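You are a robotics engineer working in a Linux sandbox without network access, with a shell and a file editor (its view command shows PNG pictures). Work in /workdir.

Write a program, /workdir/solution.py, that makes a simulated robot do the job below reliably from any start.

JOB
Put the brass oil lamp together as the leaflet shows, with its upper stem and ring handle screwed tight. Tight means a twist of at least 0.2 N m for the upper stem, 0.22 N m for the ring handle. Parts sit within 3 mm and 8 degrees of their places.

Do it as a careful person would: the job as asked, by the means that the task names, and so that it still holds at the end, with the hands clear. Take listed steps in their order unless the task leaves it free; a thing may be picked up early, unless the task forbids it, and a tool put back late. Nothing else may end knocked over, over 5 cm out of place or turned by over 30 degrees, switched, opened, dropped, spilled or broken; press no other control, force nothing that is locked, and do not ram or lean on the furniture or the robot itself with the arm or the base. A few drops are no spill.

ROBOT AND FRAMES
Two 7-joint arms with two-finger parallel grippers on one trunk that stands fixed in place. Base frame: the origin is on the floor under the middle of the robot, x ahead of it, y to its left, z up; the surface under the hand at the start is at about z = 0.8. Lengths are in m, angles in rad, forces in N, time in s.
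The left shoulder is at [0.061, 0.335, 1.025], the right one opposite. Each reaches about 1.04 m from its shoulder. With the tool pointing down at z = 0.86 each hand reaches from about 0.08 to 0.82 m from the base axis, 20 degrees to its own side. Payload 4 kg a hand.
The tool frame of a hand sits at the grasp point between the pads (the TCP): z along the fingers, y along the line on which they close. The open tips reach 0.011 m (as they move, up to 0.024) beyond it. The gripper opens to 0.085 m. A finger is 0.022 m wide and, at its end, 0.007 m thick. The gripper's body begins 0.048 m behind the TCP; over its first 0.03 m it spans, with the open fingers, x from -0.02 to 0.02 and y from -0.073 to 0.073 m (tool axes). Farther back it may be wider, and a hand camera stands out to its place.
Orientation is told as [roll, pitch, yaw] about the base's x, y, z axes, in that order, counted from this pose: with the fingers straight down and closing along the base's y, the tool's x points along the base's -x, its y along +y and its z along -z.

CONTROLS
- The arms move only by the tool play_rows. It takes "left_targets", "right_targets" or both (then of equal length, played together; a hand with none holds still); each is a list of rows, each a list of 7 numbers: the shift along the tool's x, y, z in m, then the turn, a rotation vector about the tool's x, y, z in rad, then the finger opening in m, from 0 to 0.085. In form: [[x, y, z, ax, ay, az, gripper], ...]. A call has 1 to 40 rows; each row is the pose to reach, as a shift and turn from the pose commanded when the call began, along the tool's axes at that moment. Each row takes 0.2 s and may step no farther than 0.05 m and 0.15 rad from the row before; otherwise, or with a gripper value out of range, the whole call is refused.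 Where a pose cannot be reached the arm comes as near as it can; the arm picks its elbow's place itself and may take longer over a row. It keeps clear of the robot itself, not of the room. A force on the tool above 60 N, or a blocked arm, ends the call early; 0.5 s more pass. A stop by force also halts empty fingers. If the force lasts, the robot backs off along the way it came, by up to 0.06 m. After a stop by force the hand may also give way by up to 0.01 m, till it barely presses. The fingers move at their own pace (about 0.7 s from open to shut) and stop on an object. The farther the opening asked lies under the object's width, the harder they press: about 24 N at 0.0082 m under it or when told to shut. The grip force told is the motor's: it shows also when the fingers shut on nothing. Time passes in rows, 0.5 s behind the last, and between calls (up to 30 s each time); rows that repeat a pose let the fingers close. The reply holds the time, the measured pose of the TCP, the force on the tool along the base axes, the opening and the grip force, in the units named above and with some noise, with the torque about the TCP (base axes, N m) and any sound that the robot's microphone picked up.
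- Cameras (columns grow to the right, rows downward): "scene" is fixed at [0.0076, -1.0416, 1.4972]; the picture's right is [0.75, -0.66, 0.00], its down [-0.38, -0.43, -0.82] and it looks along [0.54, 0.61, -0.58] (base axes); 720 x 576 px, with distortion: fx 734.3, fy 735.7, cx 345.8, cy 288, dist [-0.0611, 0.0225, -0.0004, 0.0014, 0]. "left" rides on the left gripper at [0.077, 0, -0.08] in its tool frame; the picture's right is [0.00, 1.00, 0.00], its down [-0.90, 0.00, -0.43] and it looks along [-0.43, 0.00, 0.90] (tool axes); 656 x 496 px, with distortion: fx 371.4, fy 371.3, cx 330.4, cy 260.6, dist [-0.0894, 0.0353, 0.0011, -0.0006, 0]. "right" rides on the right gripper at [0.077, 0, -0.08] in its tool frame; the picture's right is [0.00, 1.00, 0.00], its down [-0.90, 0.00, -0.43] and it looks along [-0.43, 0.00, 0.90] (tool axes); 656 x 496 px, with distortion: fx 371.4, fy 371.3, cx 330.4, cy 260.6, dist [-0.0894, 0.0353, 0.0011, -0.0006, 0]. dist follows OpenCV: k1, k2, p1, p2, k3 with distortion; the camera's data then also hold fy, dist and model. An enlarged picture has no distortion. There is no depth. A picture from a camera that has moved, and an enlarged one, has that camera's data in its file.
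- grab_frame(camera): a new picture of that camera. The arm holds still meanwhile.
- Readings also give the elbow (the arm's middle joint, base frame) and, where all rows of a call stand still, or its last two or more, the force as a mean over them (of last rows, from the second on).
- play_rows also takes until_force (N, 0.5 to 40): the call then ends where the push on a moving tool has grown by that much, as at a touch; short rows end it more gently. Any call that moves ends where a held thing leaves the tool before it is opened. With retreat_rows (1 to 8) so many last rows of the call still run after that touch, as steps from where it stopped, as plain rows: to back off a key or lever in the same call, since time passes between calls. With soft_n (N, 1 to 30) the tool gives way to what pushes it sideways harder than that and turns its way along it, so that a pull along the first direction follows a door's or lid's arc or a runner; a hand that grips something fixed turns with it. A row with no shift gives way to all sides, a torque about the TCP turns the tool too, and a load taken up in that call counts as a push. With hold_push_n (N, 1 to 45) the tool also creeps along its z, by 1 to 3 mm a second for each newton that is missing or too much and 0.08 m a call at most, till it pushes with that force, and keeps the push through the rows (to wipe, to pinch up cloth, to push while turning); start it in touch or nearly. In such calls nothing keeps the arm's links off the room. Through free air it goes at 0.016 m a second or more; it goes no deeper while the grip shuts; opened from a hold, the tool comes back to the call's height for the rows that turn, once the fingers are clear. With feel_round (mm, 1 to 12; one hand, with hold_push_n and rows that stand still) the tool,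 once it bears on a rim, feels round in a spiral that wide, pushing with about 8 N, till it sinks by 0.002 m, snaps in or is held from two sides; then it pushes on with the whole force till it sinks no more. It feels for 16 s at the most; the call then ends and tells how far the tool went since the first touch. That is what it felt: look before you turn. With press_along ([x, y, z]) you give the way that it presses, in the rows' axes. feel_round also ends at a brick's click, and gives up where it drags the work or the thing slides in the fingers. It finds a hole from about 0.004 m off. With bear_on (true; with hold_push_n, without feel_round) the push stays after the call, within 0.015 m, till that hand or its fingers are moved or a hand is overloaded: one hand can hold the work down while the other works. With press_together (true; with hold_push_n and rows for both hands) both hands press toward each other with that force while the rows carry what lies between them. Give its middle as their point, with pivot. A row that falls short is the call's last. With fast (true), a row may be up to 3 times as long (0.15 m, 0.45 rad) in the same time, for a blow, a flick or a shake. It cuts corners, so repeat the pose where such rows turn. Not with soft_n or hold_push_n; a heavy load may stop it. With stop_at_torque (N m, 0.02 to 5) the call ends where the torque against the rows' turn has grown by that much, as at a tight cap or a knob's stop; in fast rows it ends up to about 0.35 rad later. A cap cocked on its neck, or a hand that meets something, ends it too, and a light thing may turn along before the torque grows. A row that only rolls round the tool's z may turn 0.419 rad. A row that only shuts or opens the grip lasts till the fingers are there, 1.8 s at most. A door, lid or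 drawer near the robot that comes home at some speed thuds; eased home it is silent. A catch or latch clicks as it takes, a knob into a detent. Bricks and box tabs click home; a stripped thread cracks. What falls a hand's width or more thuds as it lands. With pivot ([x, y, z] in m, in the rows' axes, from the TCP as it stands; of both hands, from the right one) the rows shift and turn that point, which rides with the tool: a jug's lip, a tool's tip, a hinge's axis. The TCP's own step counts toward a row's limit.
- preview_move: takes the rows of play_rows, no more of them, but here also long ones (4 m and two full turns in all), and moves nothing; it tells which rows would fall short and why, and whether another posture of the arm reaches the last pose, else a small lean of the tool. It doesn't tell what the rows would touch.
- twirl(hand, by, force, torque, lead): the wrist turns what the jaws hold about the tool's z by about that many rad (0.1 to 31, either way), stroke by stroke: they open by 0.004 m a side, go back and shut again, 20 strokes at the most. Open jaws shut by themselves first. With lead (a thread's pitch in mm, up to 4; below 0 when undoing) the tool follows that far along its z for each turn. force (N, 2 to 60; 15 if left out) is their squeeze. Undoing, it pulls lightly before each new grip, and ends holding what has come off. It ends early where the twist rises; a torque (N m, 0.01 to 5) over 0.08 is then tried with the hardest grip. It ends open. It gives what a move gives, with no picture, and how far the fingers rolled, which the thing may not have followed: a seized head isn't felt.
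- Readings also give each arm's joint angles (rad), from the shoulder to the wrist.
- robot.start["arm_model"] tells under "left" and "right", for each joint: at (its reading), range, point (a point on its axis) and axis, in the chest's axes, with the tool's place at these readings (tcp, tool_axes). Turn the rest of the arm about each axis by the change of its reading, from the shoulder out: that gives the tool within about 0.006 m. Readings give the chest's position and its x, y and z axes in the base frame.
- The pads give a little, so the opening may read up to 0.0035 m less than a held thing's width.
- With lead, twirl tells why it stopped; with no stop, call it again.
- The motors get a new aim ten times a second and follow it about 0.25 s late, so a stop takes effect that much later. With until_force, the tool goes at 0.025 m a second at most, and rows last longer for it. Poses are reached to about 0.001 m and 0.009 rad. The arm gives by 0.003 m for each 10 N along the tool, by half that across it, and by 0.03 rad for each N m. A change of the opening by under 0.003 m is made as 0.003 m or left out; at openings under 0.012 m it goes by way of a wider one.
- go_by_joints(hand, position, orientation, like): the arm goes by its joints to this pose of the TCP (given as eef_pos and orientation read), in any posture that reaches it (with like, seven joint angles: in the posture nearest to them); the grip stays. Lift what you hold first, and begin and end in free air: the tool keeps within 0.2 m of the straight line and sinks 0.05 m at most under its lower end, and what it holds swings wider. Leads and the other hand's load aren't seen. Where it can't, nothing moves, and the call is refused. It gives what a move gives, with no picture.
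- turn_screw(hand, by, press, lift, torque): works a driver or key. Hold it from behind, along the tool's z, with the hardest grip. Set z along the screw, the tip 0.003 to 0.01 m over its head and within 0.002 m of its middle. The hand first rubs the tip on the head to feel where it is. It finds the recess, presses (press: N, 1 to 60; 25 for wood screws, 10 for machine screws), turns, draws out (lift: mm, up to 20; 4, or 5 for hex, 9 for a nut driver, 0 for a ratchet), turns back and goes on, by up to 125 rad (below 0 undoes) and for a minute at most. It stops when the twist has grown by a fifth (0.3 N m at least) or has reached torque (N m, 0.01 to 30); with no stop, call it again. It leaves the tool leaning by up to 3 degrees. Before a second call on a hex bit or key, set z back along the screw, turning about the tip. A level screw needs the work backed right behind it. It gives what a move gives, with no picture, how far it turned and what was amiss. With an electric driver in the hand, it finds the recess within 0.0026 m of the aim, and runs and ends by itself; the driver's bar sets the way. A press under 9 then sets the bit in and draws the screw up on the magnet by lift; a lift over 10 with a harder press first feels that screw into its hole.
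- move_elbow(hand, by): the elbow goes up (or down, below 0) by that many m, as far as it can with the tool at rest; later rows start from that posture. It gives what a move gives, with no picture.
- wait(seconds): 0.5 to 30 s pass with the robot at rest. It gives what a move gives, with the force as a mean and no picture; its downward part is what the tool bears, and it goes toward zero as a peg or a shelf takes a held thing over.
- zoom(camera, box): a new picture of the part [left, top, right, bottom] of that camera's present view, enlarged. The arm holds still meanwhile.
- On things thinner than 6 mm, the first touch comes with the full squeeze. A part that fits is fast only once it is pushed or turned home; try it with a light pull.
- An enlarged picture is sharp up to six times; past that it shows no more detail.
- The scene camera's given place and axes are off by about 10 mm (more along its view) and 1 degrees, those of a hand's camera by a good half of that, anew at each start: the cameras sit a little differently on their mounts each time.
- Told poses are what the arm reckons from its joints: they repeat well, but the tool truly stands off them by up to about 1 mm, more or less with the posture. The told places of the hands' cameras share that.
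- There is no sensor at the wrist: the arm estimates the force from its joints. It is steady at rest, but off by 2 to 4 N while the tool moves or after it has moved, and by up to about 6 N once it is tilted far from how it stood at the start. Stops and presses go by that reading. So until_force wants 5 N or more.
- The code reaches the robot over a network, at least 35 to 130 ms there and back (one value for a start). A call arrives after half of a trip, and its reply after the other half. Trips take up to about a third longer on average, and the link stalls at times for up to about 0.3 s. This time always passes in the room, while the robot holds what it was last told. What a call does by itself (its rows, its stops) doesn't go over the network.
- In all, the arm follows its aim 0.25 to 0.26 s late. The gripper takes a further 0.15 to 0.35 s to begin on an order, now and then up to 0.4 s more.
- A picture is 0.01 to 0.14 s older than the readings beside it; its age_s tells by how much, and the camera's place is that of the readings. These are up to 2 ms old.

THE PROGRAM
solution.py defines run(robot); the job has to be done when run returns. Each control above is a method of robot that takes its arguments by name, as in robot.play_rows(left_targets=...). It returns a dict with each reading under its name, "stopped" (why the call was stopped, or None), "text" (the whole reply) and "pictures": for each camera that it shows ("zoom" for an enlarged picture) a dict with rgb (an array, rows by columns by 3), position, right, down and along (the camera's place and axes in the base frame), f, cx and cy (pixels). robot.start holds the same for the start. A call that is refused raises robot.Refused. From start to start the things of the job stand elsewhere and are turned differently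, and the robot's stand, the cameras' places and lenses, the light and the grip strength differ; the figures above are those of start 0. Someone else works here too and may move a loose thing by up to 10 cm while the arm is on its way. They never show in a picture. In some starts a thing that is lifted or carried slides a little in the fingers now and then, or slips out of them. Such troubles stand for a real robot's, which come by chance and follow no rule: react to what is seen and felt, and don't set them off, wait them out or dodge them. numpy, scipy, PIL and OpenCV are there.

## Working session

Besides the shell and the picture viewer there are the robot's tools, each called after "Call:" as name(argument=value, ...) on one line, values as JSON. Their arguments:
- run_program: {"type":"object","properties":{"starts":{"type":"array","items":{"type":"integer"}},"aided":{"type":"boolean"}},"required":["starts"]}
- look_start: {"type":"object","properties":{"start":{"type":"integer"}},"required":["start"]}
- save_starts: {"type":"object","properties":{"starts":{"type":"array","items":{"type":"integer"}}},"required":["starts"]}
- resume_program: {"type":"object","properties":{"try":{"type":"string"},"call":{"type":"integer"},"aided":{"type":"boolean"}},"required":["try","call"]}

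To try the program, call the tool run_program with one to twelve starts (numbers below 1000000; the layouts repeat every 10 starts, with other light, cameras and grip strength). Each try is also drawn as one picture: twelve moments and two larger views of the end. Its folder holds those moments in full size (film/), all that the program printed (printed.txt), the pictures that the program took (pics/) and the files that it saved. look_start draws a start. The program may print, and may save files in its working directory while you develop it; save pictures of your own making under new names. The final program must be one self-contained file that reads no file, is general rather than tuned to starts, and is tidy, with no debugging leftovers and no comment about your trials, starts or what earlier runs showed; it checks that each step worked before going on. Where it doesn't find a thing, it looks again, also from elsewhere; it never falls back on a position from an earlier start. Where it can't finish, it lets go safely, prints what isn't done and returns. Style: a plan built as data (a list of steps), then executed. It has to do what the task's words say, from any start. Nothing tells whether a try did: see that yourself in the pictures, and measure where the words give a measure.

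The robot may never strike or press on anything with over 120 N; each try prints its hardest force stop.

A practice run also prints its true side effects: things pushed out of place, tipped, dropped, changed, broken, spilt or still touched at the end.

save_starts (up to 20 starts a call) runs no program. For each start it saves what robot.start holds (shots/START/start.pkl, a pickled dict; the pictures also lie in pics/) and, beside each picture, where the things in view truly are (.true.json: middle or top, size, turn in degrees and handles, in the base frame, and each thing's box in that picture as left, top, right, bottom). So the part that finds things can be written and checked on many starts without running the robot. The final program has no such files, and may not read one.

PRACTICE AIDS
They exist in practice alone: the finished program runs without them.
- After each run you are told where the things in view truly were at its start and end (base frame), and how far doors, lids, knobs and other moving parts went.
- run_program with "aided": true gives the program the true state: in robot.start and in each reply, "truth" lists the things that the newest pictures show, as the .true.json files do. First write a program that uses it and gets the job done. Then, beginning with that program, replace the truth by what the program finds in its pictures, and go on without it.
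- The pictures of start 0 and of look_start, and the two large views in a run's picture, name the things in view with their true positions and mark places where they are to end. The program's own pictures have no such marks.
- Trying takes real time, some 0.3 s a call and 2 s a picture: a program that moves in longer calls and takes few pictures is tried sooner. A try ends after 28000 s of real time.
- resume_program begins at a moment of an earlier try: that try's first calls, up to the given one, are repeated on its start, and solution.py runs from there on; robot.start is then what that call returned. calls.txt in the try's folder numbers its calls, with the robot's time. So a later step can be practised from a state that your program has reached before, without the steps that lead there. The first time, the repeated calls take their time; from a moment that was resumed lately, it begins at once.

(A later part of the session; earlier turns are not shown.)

```bash
cd /workdir && cat src/p_steps.py src/q_run.py src/x_dev.py
```

```text
# ---------------------------------------------------------------- the steps

YAWS = spin(np.arange(24) * np.pi / 12)
BAR_LEAD = 4 * DEG  # tightening the ring handle draws the bar round by about this much


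def best_transfer(bench, arms, thing, goal):
    best = None
    for arm in sorted(arms.values(), key=lambda arm: -SIDE[arm.hand] * thing.middle[1]):
        best = plan_transfer(bench, arm, thing, goal, best.cost - 0.3 if best else np.inf) or best
    note("plan", thing.kind.name, describe(best))  # dev
    return best


def table_goals(bench, thing):
    """Free places on the table for a thing, the upright poses there preferred."""
    for spot in free_spots(bench, thing, 3):
        poses = resting_poses(bench, thing.kind, spot)
        yield Goal(poses, 0.03, lambda tools, lean=angle_between(poses[:, :3, 2], UP): 2 * lean)


def put_away(bench, arm):
    """Puts down what an arm holds: where it came from or at a free place."""
    for goal in itertools.chain([Goal(arm.origin[None], 0.035)], table_goals(bench, arm.load)):
        stance = stance_with_load(bench, arm, goal)
        if stance:
            return set_down(bench, arm, stance)
    raise Trouble(f"there is no place to put down the {arm.load.kind.name}")


def set_aside(bench, arms, thing):
    """Moves a thing to a free place, as upright as one grip can get it."""
    transfer = next(filter(None, (best_transfer(bench, arms, thing, goal) for goal in table_goals(bench, thing))), None)
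    if not transfer:
        raise Trouble(f"there is no way to take the {thing.kind.name}")
    pick(bench, transfer, thing)
    set_down(bench, transfer.arm, transfer.place)


def take(bench, arms, thing, goal):
    """Gets a thing into a hand that can put it at a goal, by way of the table if need be; gives that arm and its stance."""
    for arm in (arm for arm in arms.values() if arm.load):
        stance = arm.load is thing and stance_with_load(bench, arm, goal)
        if stance:
            return arm, stance
        put_away(bench, arm)
    for _ in range(3):
        transfer = best_transfer(bench, arms, thing, goal)
        if transfer:
            pick(bench, transfer, thing)
            return transfer.arm, transfer.place
        set_aside(bench, arms, thing)
    raise Trouble(f"there is no way to bring the {thing.kind.name} to its place")


def stand(bench, arms, step):
    """Stands the foot where a hand can come straight down on the finished lamp."""
    foot = bench.part(FOOT)
    bench.spot = lamp_spot(bench, arms)
    note("spot", bench.spot / MM, foot.T[:3, 3] / MM, bench.edge)  # dev
    for arm in arms.values():
        choose_rest(bench, arm, bench.spot)
    for thing in bench.things:
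        if thing is not foot and reach_of(thing, bench.spot) < FOOT_ROOM:
            set_aside(bench, arms, thing)
    arm, stance = take(bench, arms, foot, Goal(shifted(YAWS, bench.spot), 0.035))
    set_down(bench, arm, stance)
    foot.T = pose(p=foot.T[:3, 3])
    check_seats(bench, arms, [foot])
    return foot


def seats(bench, step):
    """The poses in which a step's part may end."""
    host = bench.part(step.host)
    turns = look_alikes(SHADE) if step.kind is SHADE else YAWS
    if step.kind is BAR:
        turns = spin(heading(bench.part(FONT).T) + BAR_LEAD - heading(host.T)) @ look_alikes(FONT)
    return host.T @ shifted(turns, np.array(step.seat) * MM)


def nearest_seat(bench, step, T):
    poses = seats(bench, step)
    return poses[np.argmax((poses[:, :3, :3] * T[:3, :3]).sum((1, 2)))]


def insert(bench, arm, stance, step):
    """Takes aim with the part that is held over its seat and slides it in; where it meets the rim, it aims a little aside."""
    thing, depth, misses = arm.load, step.depth * MM, 0
    for _ in range(8):
        mouth = nearest_seat(bench, step, stance.part)[:3, 3] + depth * UP
        arm.line(showing_pose(bench, arm, mouth))
        change = sight(bench, arm, bench.part(step.host), mouth)
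        if change is None:
            break
        if departure(stance.part, thing, stance.tool @ arm.hold) > 5 * MM:
            raise Trouble(f"the {thing.kind.name} has slid in the fingers")
        if change < 2.5 * MM:
            aside = 0.8 * MM * np.sqrt(misses) * rot(2.4 * misses * UP) @ EX
            if slide_in(arm, stance, shifted(nearest_seat(bench, step, stance.part), aside) @ inv(arm.hold), depth, step.short * MM):
                return
            withdraw(arm)
            misses += 1
    put_away(bench, arm)
    raise Trouble(f"the {thing.kind.name} could not be brought into its seat")


def mount(bench, arms, step):
    """Slides a part over its rod or into its socket and lets it settle."""
    held = [arm.load for arm in arms.values()]
    thing = min((thing for thing in bench.loose if thing.kind is step.kind), key=lambda thing: (thing not in held, -thing.middle[2]))
    arm, stance = take(bench, arms, thing, Goal(seats(bench, step), (step.depth + 14) * MM, poor_sight))
    carry(bench, arm, stance)
    with contextlib.suppress(Slip):
        insert(bench, arm, stance, step)
    thing.T, thing.host, thing.lost = nearest_seat(bench, step, stance.part), bench.part(step.host), False
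    let_go(arm)
    bench.done[step] = thing
    check_seats(bench, arms, [thing])
    return thing


def screw(bench, arms, step):
    """Screws a part that stands on its thread tight, with the hand coming straight down on it."""
    thing = bench.part(step.kind)
    hold, goal = pose(TOOL_DOWN, step.grip_height * MM * UP), Goal(thing.T @ look_alikes(thing.kind), 0.0)
    options = [(Stances(bench, arm, thing, goal, hold[None], [step.grip_width * MM]).best(0), arm) for arm in arms.values()]
    stance, arm = min((option for option in options if option[0]), key=lambda option: option[0].cost, default=(None, None))
    if not stance:
        raise Trouble(f"no hand can come down on the {thing.kind.name}")
    note("screw", arm.hand, stance.cost, stance.q_back)  # dev
    reach_round(bench, arm, thing, stance, [arm, arm.other], 2 * MM)
    winder, start = Winder(arm), arm.T
    tight = winder.wind_home(step.twist)
    for _ in range(step.bedding * tight):
        winder.stroke(0.5, 0.0125, MOST_TWIST)
    turned = spin(heading(arm.T @ inv(start)) if thing.kind.turns else 0.0)
    thing.T = shifted(pose(thing.T[:3, :3]) @ turned, apply(thing.host.T, np.array(step.seat) * MM))
    withdraw(arm)
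    if not tight:
        raise Trouble(f"the {thing.kind.name} does not get tight")
    check_seats(bench, arms, [thing])
    return thing


def finish(bench, arms, step):
    """Takes the hands away and checks the parts that nothing holds down."""
    for arm in arms.values():
        get_ready(bench, arm)
    check_seats(bench, arms, [thing for thing in bench.things if thing.kind in (WICK, BAR, RING, SHADE)])


@dataclass(eq=False)
class Step:
    """One thing to do. Lengths are in mm.

    seat: where the part ends in its host's frame; depth: how far it slides to get there; short: how high over it the fingers open.
    grip_width, grip_height: what the fingers turn round, and the TCP's height over the part's underside.
    twist: how tight, in N m; bedding: how many slow strokes follow, so that a later screw cannot turn this one on.
    """
    action: callable
    kind: Kind = None
    host: Kind = None
    seat: tuple = None
    depth: float = 0.0
    short: float = 2.0
    grip_width: float = 0.0
    grip_height: float = 0.0
    twist: float = 0.0
    bedding: int = 0

    def __str__(self):
        return self.action.__name__ + (f" the {self.kind.name}" if self.kind else "")


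PLAN = [
    Step(stand, FOOT),
    Step(mount, BALUSTER, FOOT, (0, 0, 28), 144),
    Step(mount, PAN, FOOT, (0, 0, 66), 106),
    Step(mount, BEAD, FOOT, (0, 0, 82), 90),
    Step(mount, FONT, FOOT, (0, 0, 100), 72),
    *[Step(mount, WICK, FONT, (x, y, 27.6), 12.4) for x, y in ((58, 0), (0, 58), (-58, 0), (0, -58))],
    Step(mount, LID, FOOT, (0, 0, 140), 32),
    Step(mount, STEM, FOOT, (0, 0, 165), 7, short=-1),
    Step(screw, STEM, seat=(0, 0, 160), grip_width=26, grip_height=34, twist=0.2, bedding=4),
    Step(mount, BAR, STEM, (0, 0, 40), 36),
    Step(mount, COLLAR, STEM, (0, 0, 54.2), 21.8),
    Step(mount, RING, STEM, (0, 0, 71.5), 4.5, short=-2.5),
    Step(screw, RING, seat=(0, 0, 66.2), grip_width=36, grip_height=50, twist=0.22),
    *[Step(mount, SHADE, BAR, (x, 0, 3.2), 12.8) for x in (58, -58)],
    Step(finish),
]


# ---------------------------------------------------------------- carrying out the plan

ATTEMPTS = 7


def get_bearings(bench, arms, step):
    """Frees the hands from tight places, and looks for the parts that have gone astray or that a step needs."""
    for arm in arms.values():
        withdraw(arm)
    lost = bench.drop_lost()
    if lost or step.kind in bench.missing:
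        search(bench, arms, lost)


def next_step(bench):
    return next((step for step in PLAN if step not in bench.done), None)


def carry_out(bench, arms):
    """Does the steps in their order; after a setback it goes back to the first one that is not done."""
    setbacks = dict.fromkeys(PLAN, 0)
    while step := next_step(bench):
        try:
            get_bearings(bench, arms, step)
            step = next_step(bench)
            bench.done[step] = step.action(bench, arms, step)
            bench.tried.clear()
            checkpoint("s%d" % PLAN.index(step), (bench, arms))  # dev
        except Trouble as trouble:
            print(f"Setback ({step}): {trouble}")
            note("SETBACK", step, trouble), checkpoint("trouble", (bench, arms))  # dev
            setbacks[step] += 1
            if setbacks[step] == ATTEMPTS:
                raise


def give_up(bench, arms):
    """Puts down what the hands hold and takes them away."""
    for arm in arms.values():
        with contextlib.suppress(Trouble):
            withdraw(arm)
            if arm.load:
                put_away(bench, arm)
            if arm.rest is not None:
                make_way(bench, arm)


def run(robot):
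    robot = Recorder(robot)  # dev
    bench, readings = Bench(), dict(robot.start)
    arms = {hand: Arm(robot, hand, readings) for hand in HANDS}
    arms["left"].other, arms["right"].other = arms["right"], arms["left"]
    readings.pop("pictures")  # dev
    try:
        survey(bench, arms)
        checkpoint("survey", (bench, arms))  # dev
        carry_out(bench, arms)
        print("The lamp is together.")
    except Trouble as trouble:
        give_up(bench, arms)
        print(f"Gave up: {trouble}. Not done: {'; '.join(str(step) for step in PLAN if step not in bench.done)}.")


# ================================================================ development only
import pickle, time, os, sys, glob
np.set_printoptions(precision=2, suppress=True, linewidth=200)
def keep(view, tag, **more):
    d = {k: v for k, v in view.__dict__.items() if k not in ("layers", "brass")}
    d["rgb"] = cv2.imencode(".png", view.rgb)[1]
    with open("views.pkl", "ab") as f:
        pickle.dump((tag, d, dict(more, call=Recorder.count)), f)
    return view
def _fmt(w):
    if isinstance(w, (float, np.floating)): return "%.2f" % w
    if isinstance(w, (list, tuple)): return "(" + " ".join(map(_fmt, w)) + ")"
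    return str(w)
def note(*words):
    with open("log.txt", "a") as f:
        print("#", Recorder.count, "cpu%.0f" % time.process_time(), *map(_fmt, words), file=f)
class Recorder:
    count = 0
    def __init__(self, robot):
        self.robot, self.Refused, self.start = robot, robot.Refused, robot.start
    def __getattr__(self, control):
        def call(**a):
            hand = a.get("hand") or a.get("camera") or ("left" if "left_targets" in a else "right")
            rows = a.get(hand + "_targets")
            opts = {k: (np.round(v, 3).tolist() if not isinstance(v, str) else v) for k, v in a.items() if "targets" not in k and k not in ("hand", "camera", "like", "orientation")}
            what = f"{control} {hand[0]} " + (f"n{len(rows)} {np.array(rows[-1]) * (1000, 1000, 1000, 57.3, 57.3, 57.3, 1000)} " if rows else "") + str(opts or "")
            try:
                r = getattr(self.robot, control)(**a)
            except self.robot.Refused as e:
                print("R", what, "REFUSED", e, file=open("log.txt", "a")); raise
            Recorder.count += 1
            with open("log.txt", "a") as f:
                if hand + "_eef_pos" in r:
                    g = lambda n: np.array(r[f"{hand}_{n}"])
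                    print(Recorder.count, "t%.0f" % r["time"], what, "->", g("eef_pos") * 1000, "F", g("force").round(1), "M", g("moment"), "gap %.1f/%.0f" % (g("finger_gap") * 1000, g("finger_force")), (r["stopped"] or "").replace("the force on the tool changed by as much as was asked", "TOUCH").replace("; the commanded pose now lies on the row's line, as far along as the tool got", ""), file=f)
                    known = ("time:", "left_", "right_", "chest", "truth", "left joints allow", "right joints allow", "stopped in row")
                    rest = [l for l in r["text"].split("\n") if l.strip() and not l.startswith(known)]
                    if rest: print("    TEXT", " | ".join(rest)[:600], file=f)
                else:
                    print(Recorder.count, what, file=f)
            return r
        return call
class _P(pickle.Pickler):
    def persistent_id(self, o):
        if isinstance(o, Kind): return ("kind", o.name)
        if isinstance(o, Recorder): return ("robot",)
        if isinstance(o, Step): return ("step", PLAN.index(o))
        if isinstance(o, type) and o.__module__ == Kind.__module__: return ("class", o.__name__)
    def reducer_override(self, o):
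        if type(o).__module__ == Kind.__module__ and not isinstance(o, type) and not callable(o):
            return (object.__new__, (type(o),), {k: v for k, v in o.__dict__.items() if k not in ("layers", "brass", "pictures")})
        return NotImplemented
def checkpoint(name, state):
    note("CHECKPOINT", name)
    with open(f"state_{Recorder.count:04d}_{name}.pkl", "wb") as f:
        _P(f).dump(state)
def restore(path, robot):
    class U(pickle.Unpickler):
        def persistent_load(self, p):
            return robot if p[0] == "robot" else PLAN[p[1]] if p[0] == "step" else globals()[p[1]] if p[0] == "class" else next(k for k in KINDS if k.name == p[1])
    Recorder.count = int(os.path.basename(path).split("_")[1])
    out = U(open(path, "rb")).load()
    out[0].__dict__.setdefault("tried", [])
    for a in out[1].values(): a.__dict__.setdefault("trail", [])
    return out
def describe(transfer):
    def one(st):
        z = st.tool[:3, 2]
        return 'tilt %.0f az %.0f camz %.2f open %.0f c %.2f' % (np.degrees(np.arccos(-z[2])), np.degrees(np.arctan2(z[1], z[0])), st.tool[2, 0], st.opening * 1000, st.cost)
    return transfer and '%s %.2f w%.0f | %s | %s' % (transfer.arm.hand, transfer.cost, transfer.width * 1000, one(transfer.pick), one(transfer.place))
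def upgrade(bench, arms):
    """old pickles"""
    bench.done = {}
    for a in arms.values(): a.stance = a.origin = None
    for t in bench.things: t.host, t.lost = None, False
    for step in PLAN:
        c = [t for t in bench.things if t.kind is step.kind and getattr(t, "mounted", False)]
        if c and step.action is mount:
            t = min(c, key=lambda t: np.linalg.norm(t.T[:3, 3] - apply(bench.part(step.host).T, np.array(step.seat) * MM)))
            t.host = bench.part(step.host); bench.done[step] = t
            if t.kind is WICK: t.T = t.host.T @ pose(p=np.array(step.seat) * MM)
        elif c: bench.done[step] = c[0]
    return bench, arms
def spy(arm):
    """aided runs: the true turns of the lamp's parts"""
    if "truth" in arm.readings or getattr(spy, "on", False):
        arm.other.zoom(arm.T[:3, 3] - 0.05 * UP, 0.12)
        note("TRUE", *["%s %.0f z%.0f" % (t["name"].split()[-1], t["yaw"], t["centre"][2] * 1000) for t in arm.readings["truth"] if t["name"].split()[-1] in ("foot", "font", "stem", "bar", "handle", "lid")])
```

```bash
cd /workdir && cat src/i_survey.py src/j_find.py
```

```text
# ---------------------------------------------------------------- what the first pictures tell of cameras and table

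CLOTH = np.array([184.0, 177.0, 152.0])


def field_points(cell):
    """The middles of the cells of a level grid over the table; rows run along x."""
    return FIELD_ORIGIN + cell * np.moveaxis(np.indices((FIELD_SIZE / cell).round().astype(int)), 0, -1)


def onto_field(view, image, height, cell):
    return view.onto_plane(image, (*FIELD_ORIGIN, height), cell, tuple((FIELD_SIZE / cell).round().astype(int)))


def silhouette(view, shape, T, mask=None, shrink=1):
    """Paints what a shape covers in a view."""
    mask = np.zeros(view.size[::-1] // shrink, np.uint8) if mask is None else mask
    front = (shape.normals * (apply(inv(T), view.eye) - shape.faces[:, 0])).sum(1) > 0
    uv, depth = view.project(apply(T, shape.faces[front]))
    for quad in (uv[depth.min(1) > 0.01] * 8 / shrink).round().astype(np.int32):
        cv2.fillConvexPoly(mask, quad, 1, shift=3)
    return mask


def unhidden(view):
    """Marks the pixels that show the scene, not the hand or the picture's rim."""
    mask = silhouette(view, *fingers_in(view)[0])
    mask[:3] = mask[-3:] = mask[:, :3] = mask[:, -3:] = 1
    return 1 - cv2.dilate(mask, np.ones((13, 13), np.uint8))


def peak(scores):
    """Where a match is best, from the middle of the search and to a fraction of a cell; None if it is poor."""
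    at = np.array(np.unravel_index(scores.argmax(), scores.shape))
    if scores.max() < 0.85 or at.min() == 0 or at.max() == len(scores) - 1:
        return None
    S = scores[at[0] - 1:at[0] + 2, at[1] - 1:at[1] + 2]
    mixed = (S[0, 0] + S[2, 2] - S[0, 2] - S[2, 0]) / 4
    curve = np.array([[S[0, 1] + S[2, 1] - 2 * S[1, 1], mixed], [mixed, S[1, 0] + S[1, 2] - 2 * S[1, 1]]])
    if np.linalg.eigvalsh(curve)[1] > -0.004:
        return None
    return at - len(scores) // 2 - np.linalg.solve(curve, [S[2, 1] - S[0, 1], S[1, 2] - S[1, 0]]) / 2


def match_marks(views, table, reach, half=14):
    """Finds marks on the table in several views: rows of the mark's number, the view's number and its ray."""
    plans = [onto_field(view, view.rgb[..., 1] // 2 + view.rgb[..., 2] // 2, table, MM) for view in views]
    valid = [np.packbits(cv2.erode(onto_field(view, unhidden(view), table, MM), np.ones((33, 33))), 1) for view in views]
    free = np.pad(np.ones(np.array(plans[0].shape) - 80, np.uint8), 40)
    rows = []
    for plan, shown in zip(plans, valid):
        corners = cv2.goodFeaturesToTrack(cv2.GaussianBlur(plan, (0, 0), 1.5), 150, 0.002, 28,
                                          mask=np.unpackbits(shown, 1) & free, blockSize=15)
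        for c, r in [] if corners is None else corners.reshape(-1, 2).astype(int).tolist():
            def patch(image, size):
                return np.log(image[r - size:r + size + 1, c - size:c + size + 1] + np.float32(10))
            mark, seen = patch(plan, half), []
            for k, view in enumerate(views):
                if mark.std() < 0.35 and valid[k][r, c // 8] & 128 >> c % 8:
                    at = peak(cv2.matchTemplate(patch(plans[k], half + reach), mark, cv2.TM_CCOEFF_NORMED))
                    if at is not None:
                        spot = np.r_[FIELD_ORIGIN + (at + (r, c)) * MM, table]
                        seen.append((len(rows), k, *view.rays(view.project(spot)[0])))
            if len(seen) >= 3:
                rows += seen
                cv2.circle(free, (c, r), 20, 0, -1)
    return np.array(rows).reshape(-1, 5)


def calibrate(arms, views, table):
    """Finds how each hand's camera sits from marks on the table seen from many sides; gives the table's height."""
    for arm in arms.values():
        arm.camera_offset = np.mean([(view.told_tool @ CAMERA - view.told)[:3, 3] for view in views if view.hand == arm.hand], 0)
    spread = np.array([*([0.012] * 3 + [8 * MM] * 3 + [0.5 * MM] * 3) * 2, 0.5 * MM])
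    x = np.zeros(len(spread))

    def cameras(x):
        for arm, own in zip(arms.values(), x[:18].reshape(2, 9)):
            arm.mount, arm.offset = pose(rot(own[:3]), own[3:6]), own[6:]
        return np.array([arms[view.hand].correct(view).T for view in views])

    for reach, scale in ((18, 2 * MM), (5, 0.5 * MM), (4, 0.3 * MM)):
        cameras(x)
        rows = match_marks(views, table + x[18], reach)
        if len(rows) < 100:
            raise Trouble("the table shows too few marks to set the cameras by")
        mark, seen_by = np.unique(rows[:, 0], return_inverse=True)[1], rows[:, 1].astype(int)
        weight = np.ones(len(rows))

        def mean(values):
            return (np.bincount(mark, weight * values) / np.bincount(mark, weight))[mark]

        def misses(x):
            T = cameras(x)[seen_by]
            ray = (T[:, :3, :3] @ rows[:, 2:, None])[..., 0]
            at = T[:, :2, 3] + ray[:, :2] * ((table + x[18] - T[:, 2, 3]) / ray[:, 2])[:, None]
            return (at - np.stack([mean(at[:, 0]), mean(at[:, 1])], 1)) / scale

        for slack in np.maximum(3 - 0.5 * np.arange(10), 1):
            square = (misses(x) ** 2).sum(1)
            weight = 1 / (1 + (square + mean(square)) / slack ** 2 / 2) ** 2
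            miss, w = misses(x).ravel(), np.repeat(weight, 2) * 0.1
            J = np.stack([(misses(x + step).ravel() - miss) / 1e-5 for step in 1e-5 * np.eye(len(x))], 1)
            x = x - np.linalg.solve(J.T @ (J * w[:, None]) + np.diag(spread ** -2), J.T @ (w * miss) + x / spread ** 2)
    cameras(x)
    return table + x[18]


def balance(arm, views, table, cell=4 * MM):
    """Evens out a camera's brightness and colour cast by the pale ground of the tablecloth."""
    own = [view for view in views if view.hand == arm.hand]
    middle = np.abs(field_points(cell)[..., 0] - 0.71) < 0.19
    colours = np.concatenate([onto_field(view, view.rgb, table, cell)[middle & (onto_field(view, unhidden(view), table, cell) > 0)]
                              for view in own]) + np.float32(1)
    pale = colours[colours[:, 1] > np.percentile(colours[:, 1], 60)]
    arm.gain = np.float32(CLOTH / np.median(pale / pale[:, 1:2], 0) / np.median(pale[:, 1]))
    for view in own:
        arm.correct(view)


def find_mats(views, table, cell=2 * MM):
    """The blue mats as (shape, pose)."""
    blue = shown = 0
    for view in views:
        r, g, b = np.moveaxis(np.log(cv2.blur(view.rgb, (3, 3)) * view.gain + 12), 2, 0)
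        free = unhidden(view)
        blue = blue + onto_field(view, ramp(b - r, 0.12, 0.28).astype(np.float32) * free, table + MAT_THICKNESS, cell)
        shown = shown + onto_field(view, free.astype(np.float32), table + MAT_THICKNESS, cell)
    mask = cv2.morphologyEx((blue > 0.65 * shown + 0.5).astype(np.uint8), cv2.MORPH_OPEN, np.ones((3, 3)))
    labels = ndimage.label(cv2.dilate(mask, np.ones((13, 13))))[0] * mask
    mats = []
    for k in np.nonzero(np.bincount(labels.ravel())[1:] * cell ** 2 > 0.01)[0] + 1:
        middle, size, angle = cv2.minAreaRect((field_points(cell)[labels == k] / MM).astype(np.float32))
        shape = Shape(prism(oblong(size[0] / 2 - 0.5, size[1] / 2 - 0.5), 0, MAT_THICKNESS / MM))
        mats.append((shape, shifted(spin(angle * DEG), (middle[0] * MM, middle[1] * MM, table))))
    return mats


def stereo_points(a, b):
    """The points of the room that two views, side by side, both show."""
    if (inv(a.T) @ b.T)[0, 3] < 0:
        a, b = b, a
    x = unit(b.eye - a.eye)
    y = unit(np.cross(a.T[:3, 2], x))
    R = np.stack([x, y, np.cross(x, y)], 1)

    def level(view, image):
        return cv2.warpPerspective(image, a.K @ R.T @ view.T[:3, :3] @ np.linalg.inv(view.K), tuple(view.size))

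    def detail(view):
        grey = np.log(cv2.GaussianBlur(view.rgb.sum(2, dtype=np.float32), (0, 0), 0.8) + 30)
        return level(view, np.clip(128 + 250 * (grey - cv2.GaussianBlur(grey, (0, 0), 6)), 0, 255).astype(np.uint8))

    matcher = cv2.StereoSGBM_create(4, 112, 7, 400, 3000, 1, 31, 12, 150, 1)
    left, right = (np.pad(detail(view), ((0, 0), (116, 0)), constant_values=128) for view in (a, b))
    shift = matcher.compute(left, right)[:, 116:].astype(np.float32) / 16
    grid = np.moveaxis(np.indices(shift.shape, np.float32)[::-1], 0, -1)
    textured = cv2.blur(np.abs(cv2.Sobel(left[:, 116:], cv2.CV_32F, 1, 0)), (9, 9)) > 22
    in_both = level(a, unhidden(a)) & cv2.remap(level(b, unhidden(b)), grid[..., 0] - shift, grid[..., 1], cv2.INTER_NEAREST)
    known = (shift > 4) & textured & (in_both > 0) & (grid % 2 == 0).all(-1)
    depth = a.K[0, 0] * np.linalg.norm(b.eye - a.eye) / shift[known]
    return (a.eye + (a.rays(grid[known]) * depth[:, None]) @ R.T).astype(np.float32)


def find_edge(clouds, table):
    """The table's front edge, as the slope and offset of x over y."""
    points = np.concatenate([cloud[np.abs(cloud[:, 2] - table) < 5 * MM] for cloud in clouds])
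    bands = np.arange(-0.3, 0.31, 0.1)
    fronts = [np.percentile(np.r_[points[np.abs(points[:, 1] - y) < 0.05, 0], 0.6], 2) for y in bands]
    return tuple(stats.theilslopes(fronts, bands)[:2])


def find_relief(views, clouds, table, cell=0.01):
    """The height of whatever stands on the table, over a grid."""
    shape = (*(FIELD_SIZE / cell).round().astype(int), 40)
    corner = np.r_[FIELD_ORIGIN, table]
    hits, passed = np.zeros((2, *shape), np.int8)
    for points in clouds:
        hits += np.histogramdd(points, shape, np.c_[corner, corner + cell * np.array(shape)])[0] >= 5
    hits = np.where(hits > 0, ndimage.maximum_filter(hits, 3), 0)
    voxels = corner + cell * (np.argwhere(hits) + 0.5)
    for view, points in zip(views, clouds):
        uv, depth = view.project(points)
        nearest = np.full(view.size // 4 + 1, np.inf)
        np.minimum.at(nearest, tuple((uv[view.inside(uv)] // 4).astype(int).T), depth[view.inside(uv)])
        uv, depth = view.project(voxels)
        behind = ndimage.minimum_filter(nearest, 4)[tuple(np.clip(uv // 4, 0, view.size // 4).astype(int).T)]
        passed[hits > 0] += view.inside(uv) & np.isfinite(behind) & (behind > depth + 0.025)
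    solid = hits > 2 * passed
    labels = ndimage.label(ndimage.binary_dilation(solid, np.ones((3, 3, 3))))[0]
    solid &= (np.bincount(labels[solid], minlength=labels.max() + 1) >= 12)[labels]
    return ndimage.grey_closing(np.where(solid.any(2), (39.5 - solid[..., ::-1].argmax(2)) * cell, 0), 3)


def clutter_points(bench, relief, cell=0.01):
    """Points over the things in the relief that are neither mats nor parts of the lamp."""
    at = np.dstack([field_points(cell) + cell / 2, bench.table + relief])
    tall = at[..., 2] > bench.ground(at, 0.015) + 0.018
    parts = cKDTree(np.concatenate([np.empty((0, 3))] + [apply(thing.T, thing.kind.shape.cloud(6 * MM)) for thing in bench.things]))
    tall &= parts.query(at, distance_upper_bound=0.03)[0] > 0.022
    labels = ndimage.label(tall, np.ones((3, 3)))[0]
    tall &= np.bincount(labels.ravel())[labels] >= 5
    height = np.where(tall, relief + cell / 2, 0)
    low = np.maximum(ndimage.minimum_filter(height, 3), cell / 2)
    columns = [np.c_[np.tile(spot[:2], (len(z), 1)), bench.table + z]
               for spot, a, b in zip(at[tall], low[tall], height[tall]) for z in [np.arange(b, a - cell / 2, -cell)]]
    return np.concatenate([np.empty((0, 3)), *columns])


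# ---------------------------------------------------------------- where wide pictures show brass

PLAN_CELL = 2.5 * MM
LARGE = (PAN, FOOT, FONT, BAR)


@dataclass(eq=False)
class Site:
    """A place that deserves a close look, with the sorts of part that may lie there."""
    centre: np.ndarray
    radius: float
    kinds: list
    views: list = field(default_factory=list)
    verdict: tuple = (None, None, 0.0)


def brass_plan(bench, views):
    """For each cell of the table's plan, how well the views agree that brass stands over it, and at what height."""
    heights = bench.table + np.arange(6, 50, 2.5) * MM
    total = np.zeros((len(heights), *field_points(PLAN_CELL).shape), np.uint16)
    for view in views:
        covered = np.zeros(view.size[::-1], np.uint8)
        for thing in bench.things:
            silhouette(view, *thing.body, covered)
        for layer, z in zip(total, heights):
            layer += onto_field(view, view.brass * (1 - covered[..., None]), z, PLAN_CELL)
    brass = total[..., 0] / np.maximum(total[..., 1], np.float32(640))
    brass *= heights[:, None, None] > bench.ground(np.dstack([field_points(PLAN_CELL), brass[0]])) + 4 * MM
    return brass.max(0), np.tensordot(heights, brass ** 6, 1) / (brass ** 6 + 1e-9).sum(0)


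def footprint(points, shape):
    """Marks the cells of a plan under points that are given from its corner."""
    mask = np.zeros(shape, np.uint8)
    mask[tuple(np.clip((points[:, :2] / PLAN_CELL).round().astype(int), 0, np.array(shape) - 1).T)] = 1
    return cv2.morphologyEx(mask, cv2.MORPH_CLOSE, np.ones((3, 3)))


def find_sites(bench, views, wanted):
    """Places where the wanted sorts of part may lie, the likeliest first."""
    plan, height = brass_plan(bench, views)
    spots, sites = np.dstack([field_points(PLAN_CELL), height]), []

    def claim(points):
        plan[cv2.dilate(footprint(points - (*FIELD_ORIGIN, 0), plan.shape), np.ones((5, 5))) > 0] = 0.3

    for thing in bench.things:
        claim(apply(thing.T, thing.kind.shape.cloud(2 * MM)))
    for kind in (kind for kind in LARGE if kind in wanted):
        matches = []
        for turn in spin(np.arange(0, 2 * np.pi / kind.turns, 4 * DEG) if kind.turns else np.zeros(1)):
            inside = footprint(apply(turn, kind.shape.cloud(2 * MM)) + 32 * PLAN_CELL, (65, 65))
            beside = cv2.dilate(inside, np.ones((7, 7))) - cv2.dilate(inside, np.ones((3, 3)))
            score = cv2.filter2D(plan, -1, inside / inside.sum() - beside / beside.sum())
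            matches.append((score.max(), spots[np.unravel_index(score.argmax(), plan.shape)], turn))
        score, centre, turn = max(matches, key=lambda match: match[0])
        if score > 0.15:
            claim(apply(turn, kind.shape.cloud(2 * MM)) + centre)
            sites.append(Site(np.r_[centre[:2], bench.ground(centre[None])[0] + kind.height / 2], kind.shape.radius + 0.012, [kind]))
    small, peaks = list(dict.fromkeys(kind for kind in wanted if kind not in LARGE)), []
    smooth = cv2.GaussianBlur(plan, (0, 0), 0.8) * (np.abs(bench.ground(spots) - bench.table) < 0.05)
    while small and smooth.max() > 0.55:
        top = np.unravel_index(smooth.argmax(), plan.shape)
        labels = ndimage.label(smooth > smooth[top] - 0.15)[0]
        blob = (labels == labels[top]) & (np.linalg.norm((spots - spots[top])[..., :2], axis=2) < 0.075)
        if ndimage.distance_transform_edt(blob).max() * PLAN_CELL < 0.033:
            centre = spots[blob].mean(0)
            near_mat = np.mean([bench.ground(centre[None], border)[0] > bench.table for border in (0.03, 0.06, 0.1, 0.15)])
            peaks.append((smooth[top] + 0.3 * near_mat, Site(centre, 0.05, small)))
        labels = ndimage.label(smooth > 0.5)[0]
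        smooth[cv2.dilate(blob.astype(np.uint8), np.ones((5, 5))) > 0] = 0
        smooth[(labels == labels[top]) & (cv2.dilate(blob.astype(np.uint8), np.ones((13, 13))) > 0)] = 0
    return sites + [site for _, site in sorted(peaks, key=lambda peak: -peak[0])]


@functools.cache
def resting(kind):
    """The rotations in which a sort of part stays put on a level top, the upright one first."""
    centre = kind.shape.cloud(2.5 * MM).mean(0)
    planes = ConvexHull(kind.shape.vertices - centre).equations
    under = -planes[:, :3] * planes[:, 3:]
    steady = planes[(under @ planes[:, :3].T + planes[:, 3]).max(1) < 0.05 * MM]
    for nudge in rot(np.r_[np.eye(3), -np.eye(3)] * 8 * DEG):
        met = (steady[:, :3] @ nudge @ planes[:, :3].T / -planes[:, 3]).argmax(1)
        steady = steady[angle_between(planes[met, :3], steady[:, :3]) < 35 * DEG]
    downs = [-UP]
    for down in steady[np.argsort(-steady[:, 3]), :3]:
        alike = spin(np.arange(0, 1, 1 / (kind.turns or 72)) * 2 * np.pi)[:, :3, :3] @ down
        alike = np.r_[alike, alike * (1, 1, -1)] if kind.flips else alike
        if kind is not FOOT and angle_between(alike[:, None], downs).min() > 20 * DEG:
            downs.append(down)
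    return [swing(down, -UP) for down in downs]


# ---------------------------------------------------------------- telling which part lies at a site, and how

LOOSE, LEVEL = (4 * MM,) * 3 + (0.2,) * 3, (4 * MM,) * 3 + (0.004, 0.004, 0.2)


class Outlines:
    """The brass in a site's pictures on a coarse grid, for trying silhouettes against."""
    HALF, SHIFT = 80, 40

    def __init__(self, bench, site):
        self.site, self.cell = site, site.radius / 50
        self.steps = np.mgrid[-24:25:1.5, -24:25:1.5, -18:25:1.5].reshape(3, -1).T * self.cell
        self.maps, size = [], 2 * self.HALF
        known = [apply(T, shape.cloud(1.5 * MM)) for shape, T in bench.bodies()[len(bench.mats):]
                 if np.linalg.norm(apply(T, shape.middle) - site.centre) < shape.radius + 3 * site.radius]
        for view in site.views:
            uv, depth = view.project(site.centre)
            scale = depth / view.K[0, 0] / self.cell
            crop = cv2.warpAffine(cv2.blur(view.brass, (max(1, round(1 / scale)),) * 2),
                                  np.c_[np.eye(2) * scale, self.HALF - uv * scale], (size, size)) / np.float32(255)

            def cells(points, view=view, uv=uv, scale=scale):
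                return ((view.project(points)[0] - uv) * scale).round().astype(int)

            evidence = 2 * crop[..., 0] - crop[..., 1]
            for points in known:
                evidence *= 1 - self.splat(cells(points) + self.HALF, (size, size))
            moved = np.clip(cells(site.centre + self.steps) + self.SHIFT, 0, 2 * self.SHIFT)
            self.maps.append((cells, np.pad(evidence, size), moved @ (1, 2 * self.SHIFT + 1)))

    @staticmethod
    def splat(cells, size):
        mask = np.zeros((size[1] + 4, size[0] + 4), np.float32)
        mask[tuple((cells[((cells >= 0) & (cells < size)).all(1)] + 2).T[::-1])] = 1
        return cv2.morphologyEx(mask, cv2.MORPH_CLOSE, np.ones((3, 3)))[2:-2, 2:-2]

    def match(self, kind, R, middle):
        """Where a part so turned covers most brass and least else: that area, its share of the silhouette and the pose."""
        cloud = kind.shape.cloud(1.5 * MM if kind not in LARGE else 2 * MM)
        points = (cloud[(cloud[:, 2] >= kind.brass[0] * MM) & (cloud[:, 2] <= kind.brass[1] * MM)] - kind.shape.middle) @ R.T + middle
        total, area = 0, 0
        for cells, evidence, moved in self.maps:
            at = cells(points) - cells(middle)
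            low, size = at.min(0), np.ptp(at, axis=0) + 1
            mask, (x, y) = self.splat(at - low, size), low + 3 * self.HALF - self.SHIFT
            window = evidence[y:y + size[1] + 2 * self.SHIFT, x:x + size[0] + 2 * self.SHIFT]
            total, area = total + cv2.matchTemplate(window, mask, cv2.TM_CCORR).ravel()[moved], area + mask.sum()
        best = total.argmax()
        return Match(kind, total[best], total[best] / area, R, self.site.centre + self.steps[best])

    def climb(self, match):
        """Turns a match while that makes it better."""
        axes = np.eye(3)[:3 if match.kind.turns else 2]
        for angle in np.array([20, 20, 10, 10, 5]) * DEG * min(1, 0.04 / match.kind.shape.radius):
            tried = [self.match(match.kind, match.R @ turn, match.middle) for turn in rot(np.r_[axes, -axes] * angle)]
            match = max([match, *tried], key=lambda match: match.area)
        return match


@dataclass
class Match:
    kind: Kind
    area: float
    share: float
    R: np.ndarray
    middle: np.ndarray


def attitudes(kind, R):
    """Rotations that stand for all the ways in which a part may rest so."""
    on_end = abs(R[2, 2]) > 0.999
    period = 2 * np.pi / kind.turns if on_end and kind.turns else 2 * np.pi
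    count = 1 if on_end and not kind.turns else int(np.ceil(period / np.clip(8 * MM / kind.shape.radius, 6 * DEG, 30 * DEG)))
    return spin(np.arange(count) * period / count)[:, :3, :3] @ R


def settled(bench, kind, T, views, slack, without=()):
    """A guess at a part's pose, fitted to its close pictures."""
    guess = Guess(kind.shape, T, slack)
    fit([guess], views, bench.bodies(without), np.multiply((3, 2, 1.2, 0.7, 0.5), 2 if kind in LARGE else 1), 0.7 * MM)
    return guess


def recognise(bench, site):
    """The missing part that best explains a site's pictures and how well they bear it out, or (None, 0)."""
    kinds = [kind for kind in site.kinds if kind in bench.missing]
    if len(site.views) < 2 or not kinds:
        return None, 0.0
    outlines, level, free = Outlines(bench, site), [], []
    for kind, R in ((kind, R) for kind in kinds for R in resting(kind)):
        tried = sorted((outlines.match(kind, R, site.centre) for R in attitudes(kind, R)), key=lambda match: -match.area)
        level += tried[:1] + [match for match in tried if angle_between(match.R[:, 2], tried[0].R[:, 2]) > 120 * DEG][:1]
    most = max(100, *(match.area for match in level))
    for match in sorted((outlines.climb(match) for match in level if match.area > 0.55 * most), key=lambda match: -match.area):
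        if not any(other.kind is match.kind and angle_between(other.R[:, 2], match.R[:, 2]) < 12 * DEG for other in free):
            free.append(match)
    free = [match for match in free if match.area > 0.7 * free[0].area][:8]
    rated = []
    for match in free + [match for match in level if match.area > 0.5 * most and any(match.kind is other.kind for other in free)]:
        on_end = abs(match.R[2, 2]) > 0.9999
        guess = settled(bench, match.kind, pose(match.R, match.middle - match.R @ match.kind.shape.middle), site.views,
                        LEVEL if on_end else LOOSE)
        evidence = (guess.borne.sum() - 0.3 * guess.shown.sum()) * (1 + 0.1 * on_end + 0.1 * (guess.T[2, 2] > 0.8))
        rated.append((evidence, guess.support, Thing(match.kind, guess.T)))
    for view in site.views:
        view.forget()
    note('rated', site.centre / MM, len(site.views), *[(t.kind.name, np.degrees(np.arccos(min(1, t.T[2, 2]))), e / MM, s) for e, s, t in sorted(rated, key=lambda r: -r[0])[:3]])  # dev
    _, support, thing = max(rated, key=lambda entry: entry[0], default=(0, 0.0, None))
    return thing, support


def verdict(bench, site):
    """What recognise makes of a site; it is asked again only where something has changed."""
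    near = [thing for thing in bench.things if np.linalg.norm(thing.middle - site.centre) < thing.kind.shape.radius + 1.5 * site.radius]
    known, thing, _ = site.verdict
    if known != (len(site.views), near) or (thing and thing.kind not in bench.missing):
        site.verdict = (len(site.views), near), *recognise(bench, site)
    return site.verdict[1:]


def overlaps(bench, thing):
    """Whether a thing would lie in the place of a known one."""
    tree = cKDTree(apply(thing.T, thing.kind.shape.cloud(3 * MM)))
    others = [apply(other.T, other.kind.shape.cloud(3 * MM)) for other in bench.things if other is not thing]
    return any((tree.query(points, distance_upper_bound=0.01)[0] < 2.5 * MM).sum() > 0.2 * min(tree.n, len(points)) for points in others)


def accept(bench, sites):
    """Notes the parts that the pictures of these sites bear out, the clearest first; gives the sites that are left."""
    for least in (0.62, 0.55, 0.5, 0.47):
        for site in list(sites):
            thing, support = verdict(bench, site)
            if support > least and not overlaps(bench, thing):
                bench.add(thing)
                sites = [other for other in sites if other is not site]
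    return sites
```

```bash
cd /workdir && cat dev.py tmp/p1.py tmp/fake.py tmp/v.py lg.sh raw.sh; ls runs | tail -20; ls runs/031_start4*/ | head -120
```

```text
"""dev helpers: loads src modules into one namespace"""
import glob,os,sys,pickle,time,json
sys.path.insert(0,'/workdir')
for _f in sorted(glob.glob('/workdir/src/[a-x]_*.py')):
    exec(compile(open(_f).read(),_f,'exec'),globals())
def keep(v,*a,**k): return v
VERBOSE=True
def note(*w):
    if VERBOSE: print(*map(_fmt,w))
from mont import mont
from lg import load
def overlay(v,bodies,others=(),crop=None,up=1,gamma=0.75,flip=False,col=None):
    im=(255*(v.rgb/255.)**gamma).astype(np.uint8)
    if up!=1: im=cv2.resize(im,None,fx=up,fy=up,interpolation=cv2.INTER_CUBIC)
    allp=[]
    for i,(s,T) in enumerate(bodies):
        at,n,l,o=visible_edges(v,s,T,[*others,*[b for j,b in enumerate(bodies) if j!=i],*fingers_in(v)],most=3000)
        uv=(v.project(at)[0]+.5)*up-.5; allp.append(uv)
        for p,k,nn in zip(uv,o,n):
            t=np.array([nn[1],-nn[0]])*1.5
            cv2.line(im,tuple(((p-t)*16).astype(int).tolist()),tuple(((p+t)*16).astype(int).tolist()),col or ((255,0,255) if k else (0,255,255)),1,cv2.LINE_AA,4)
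    if crop is not None and len(np.concatenate(allp)):
        P=np.concatenate(allp);a=np.maximum(P.min(0)-crop,0).astype(int);b=(P.max(0)+crop).astype(int);im=im[a[1]:b[1],a[0]:b[0]]
    return np.ascontiguousarray(im[::-1,::-1] if flip else im)
def views(run,name='views.pkl'):
    out=[];f=open(f'/workdir/runs/{run}/{name}','rb')
    while True:
        try: tag,d,more=pickle.load(f)
        except EOFError: return out
        v=View.__new__(View);v.__dict__.update(d);v.rgb=cv2.imdecode(d['rgb'],1);v._layers=None;v.tag=tag;v.more=more;out.append(v)
KIND={k.name:k for k in KINDS}
def truth(start):
    d={}
    for c in ('scene','left','right'):
        for t in json.load(open(f'/workdir/shots/{start%10}/pics/000_{c}.true.json'))['things']: d[(t['name'],tuple(t['centre']))]=t
    return [t for t in d.values() if t['name'] in KIND]
def truth_thing(t):
    k=KIND[t['name']];R=rot(UP*t['yaw']*DEG)
    return Thing(k,pose(R,np.array(t['centre'])-R@k.shape.middle))
def state(run,name):
    f=sorted(glob.glob(f'/workdir/runs/{run}/state_*_{name}.pkl'))[0]
    return restore(f,None)
def survey_views(run):
    b,arms=state(run,'survey')[:2]
    for a in arms.values(): a.gain=np.ones(3,np.float32)
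    V=[arms[v.hand].correct(v) for v in views(run) if v.tag=='survey']
    for a in arms.values(): balance(a,V[::2],b.table)
    return b,arms,[arms[v.hand].correct(v) for v in V]
SURVEYS=['011_start10','011_start11','011_start12','011_start13','010_start4','010_start5','011_start16','011_start17','012_start18','012_start19']
def start_of(run): return int(run.split('start')[1])
CLOSE=['013_start2%d'%i for i in range(5)]+['014_start2%d'%i for i in range(5,10)]
from dev import *
import dev
def why(b,arms,thing):
    holds,widths,costs=grasps(thing.kind)
    print(thing.kind.name, thing.middle/MM, 'axis', thing.T[:3,2], 'lowest', (thing.corners[:,2].min()-b.table)/MM, 'holds',len(holds))
    for arm in arms.values():
        picks=Stances(b,arm,thing,Goal(thing.T@look_alikes(thing.kind),0.035),holds,widths)
        some=np.nonzero(np.isfinite(picks.bound))[0]
        clear=max(b.above_ground(t,hand_corners(w+4*MM)).max() for t,w in zip(picks.tools,widths))
        rooms=[hand_room(picks.tools[n][np.isfinite(picks.rough[n])],widths[n]+6*MM,picks.points,10*MM).max() for n in some]
        ok=[n for n in some if picks.best(n)]
        print(' ',arm.hand,'clear %.1f'%(clear/MM),'reach',len(some),'best room',np.round(np.max(rooms,initial=-1)/MM,1),'ok',len(ok))
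if __name__=='__main__':
    b,arms=state('031_start42','trouble'); why(b,arms,b.part(BAR)); print(b.spot, b.part(FOOT).T[:3,3])
    b,arms=restore(sorted(glob.glob('runs/031_start43/state_*trouble.pkl'))[-1],None); why(b,arms,b.part(COLLAR))
    b,arms=state('031_start40','s13'); why(b,arms,b.part(RING))
    b,arms=restore(sorted(glob.glob('runs/031_start41/state_*trouble.pkl'))[1],None)
    for t in b.loose:
        if t.kind is WICK: why(b,arms,t)
"""kinematic stand-in for the robot: moves are exact, pictures blank"""
from dev import *
class FakeRobot:
    class Refused(Exception): pass
    def __init__(self,arms):
        self.arms=arms;self.n=0;self.pics=0;self.trace=[]
        for a in arms.values(): a.robot=self
    def put(self,a,q,gap=None):
        T=a.chain.forward(q[None])[0][0];h=a.hand;self.n+=1;self.trace.append((h,q))
        r={h+'_joint angles':q,h+'_eef_pos':T[:3,3],h+'_orientation':Rotation.from_matrix(T[:3,:3]@TOOL_DOWN).as_euler('xyz'),'stopped':None,'text':''}
        if gap is not None: r[h+'_finger_gap']=gap
        return r
    def play_rows(self,**k):
        h='left' if 'left_targets' in k else 'right';a=self.arms[h];R=np.array(k[h+'_targets'])
        T=a.chain.forward(a.q[None])[0][0]@pose(rot(R[:,3:6]),R[:,:3]);p=a.chain.follow(a.q,T)
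        if p is None: print('FAKE falls short');p=[a.q]
        return self.put(a,p[-1],R[-1,6])
    def go_by_joints(self,hand,position,orientation,like): return self.put(self.arms[hand],np.array(like))
    def zoom(self,camera,box):
        a=self.arms[camera];C=a.told@CAMERA;self.pics+=1
        return {'pictures':{'zoom':dict(f=1000,cx=328,cy=248,rgb=np.zeros((496,656,3),np.uint8),right=C[:3,0],down=C[:3,1],along=C[:3,2],position=C[:3,3])}}
"""montage of kept views: run tag(s) first_call last_call [cols] [scale]; O=1 overlays expected, O=2 fitted"""
from dev import *
run,tags,a,b=sys.argv[1:5];cols=int(sys.argv[5]) if sys.argv[5:] else 4;sc=float(sys.argv[6]) if sys.argv[6:] else .55
ims=[];O=os.environ.get('O')
for v in views(run):
    if v.tag in tags.split(',') and int(a)<=v.more['call']<=int(b):
        m=v.more;bodies=[(KIND[m['kind']].shape,m['T'])] if 'kind' in m and O else []
        if 'host' in m and bodies: bodies.append((KIND[m['host']].shape,m['H']))
        others=[(KIND[n].shape,T) for n,T in m.get('others',[])]
        if 'fitted' in m and O: bodies,others=[(KIND[n].shape,T) for n,T in m['fitted']],[]
        im=overlay(v,bodies,others,flip=v.T[2,1]>0)
        cv2.putText(im,'%d %s %s'%(m['call'],v.tag,v.hand[0]),(5,30),0,1,(255,0,0),2);ims.append(im)
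mont(ims,'tmp/o.png',cols,sc)
#!/bin/bash
# lg.sh RUN [pattern to drop]: the notes of a run
grep -E '^#|TEXT|^R' /workdir/runs/$1/log.txt | grep -v "rated\|check wick\|brassiness${2:+\|$2}" | sed 's/ cpu[0-9]*//; s/  */ /g' | cut -c1-${W:-190}
#!/bin/bash
# raw.sh RUN [first last]: the calls of a run, short
awk -v a=${2:-0} -v b=${3:-99999} '{n=($1=="#")?$2:(($1+0>0)?$1:n)} n>=a && n<=b' /workdir/runs/$1/log.txt | grep -v "zoom\|rated" | sed 's/play_rows //; s/  */ /g; s/stopped in row \([0-9]*\).*/STOP\1/; s/ cpu[0-9]*//; s/{.stop_at_torque.: /{/; s/-0\. /0. /g; s/\[ *0. 0. 0. 0. 0. 0. /[g/' | cut -c1-${W:-150}
020_start34
021_start34
022_start34
023_start34
024_start34
025_start34
026_start34
027_start34
028_start34
029_start34
030_start34
031_start40
031_start41
031_start42
031_start43
031_start45
032_start41
033_start41
034_start41
035_start41
runs/031_start40/:
calls.txt
film
film.png
log.txt
pics
printed.txt
solution.py
state_0142_survey.pkl
state_0176_s0.pkl
state_0189_trouble.pkl
state_0288_s1.pkl
state_0314_s2.pkl
state_0338_s3.pkl
state_0362_s4.pkl
state_0386_s5.pkl
state_0410_s6.pkl
state_0433_s7.pkl
state_0456_s8.pkl
state_0481_s9.pkl
state_0502_trouble.pkl
state_0515_s10.pkl
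state_0624_s11.pkl
state_0649_s12.pkl
state_0673_s13.pkl
state_0711_trouble.pkl
state_0760_trouble.pkl
state_0773_trouble.pkl
state_0774_trouble.pkl
state_0775_trouble.pkl
state_0776_trouble.pkl
state_0777_trouble.pkl
views.pkl

runs/031_start41/:
calls.txt
film
film.png
log.txt
pics
printed.txt
solution.py
state_0145_survey.pkl
state_0163_s0.pkl
state_0192_s1.pkl
state_0216_s2.pkl
state_0240_s3.pkl
state_0264_s4.pkl
state_0288_s5.pkl
state_0312_s6.pkl
state_0335_s7.pkl
state_0361_s8.pkl
state_0387_s9.pkl
state_0418_s10.pkl
state_0663_trouble.pkl
state_0777_trouble.pkl
state_0861_trouble.pkl
state_0945_trouble.pkl
state_1044_trouble.pkl
state_1125_trouble.pkl
state_1208_trouble.pkl
state_1290_trouble.pkl
views.pkl

runs/031_start42/:
calls.txt
film
film.png
log.txt
pics
printed.txt
solution.py
state_0155_survey.pkl
state_0155_trouble.pkl
views.pkl

runs/031_start43/:
calls.txt
film
film.png
log.txt
pics
printed.txt
solution.py
state_0143_survey.pkl
state_0161_s0.pkl
state_0190_s1.pkl
state_0220_s2.pkl
state_0243_s3.pkl
state_0266_s4.pkl
state_0290_s5.pkl
state_0313_s6.pkl
state_0336_s7.pkl
state_0359_s8.pkl
state_0385_s9.pkl
state_0408_s10.pkl
state_0545_trouble.pkl
state_0739_s11.pkl
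state_0764_s12.pkl
state_0764_trouble.pkl
views.pkl

runs/031_start45/:
calls.txt
film
film.png
log.txt
pics
printed.txt
solution.py
state_0155_survey.pkl
state_0172_s0.pkl
state_0198_s1.pkl
state_0222_s2.pkl
state_0245_s3.pkl
state_0269_s4.pkl
state_0293_s5.pkl
state_0316_s6.pkl
state_0339_s7.pkl
state_0361_s8.pkl
```

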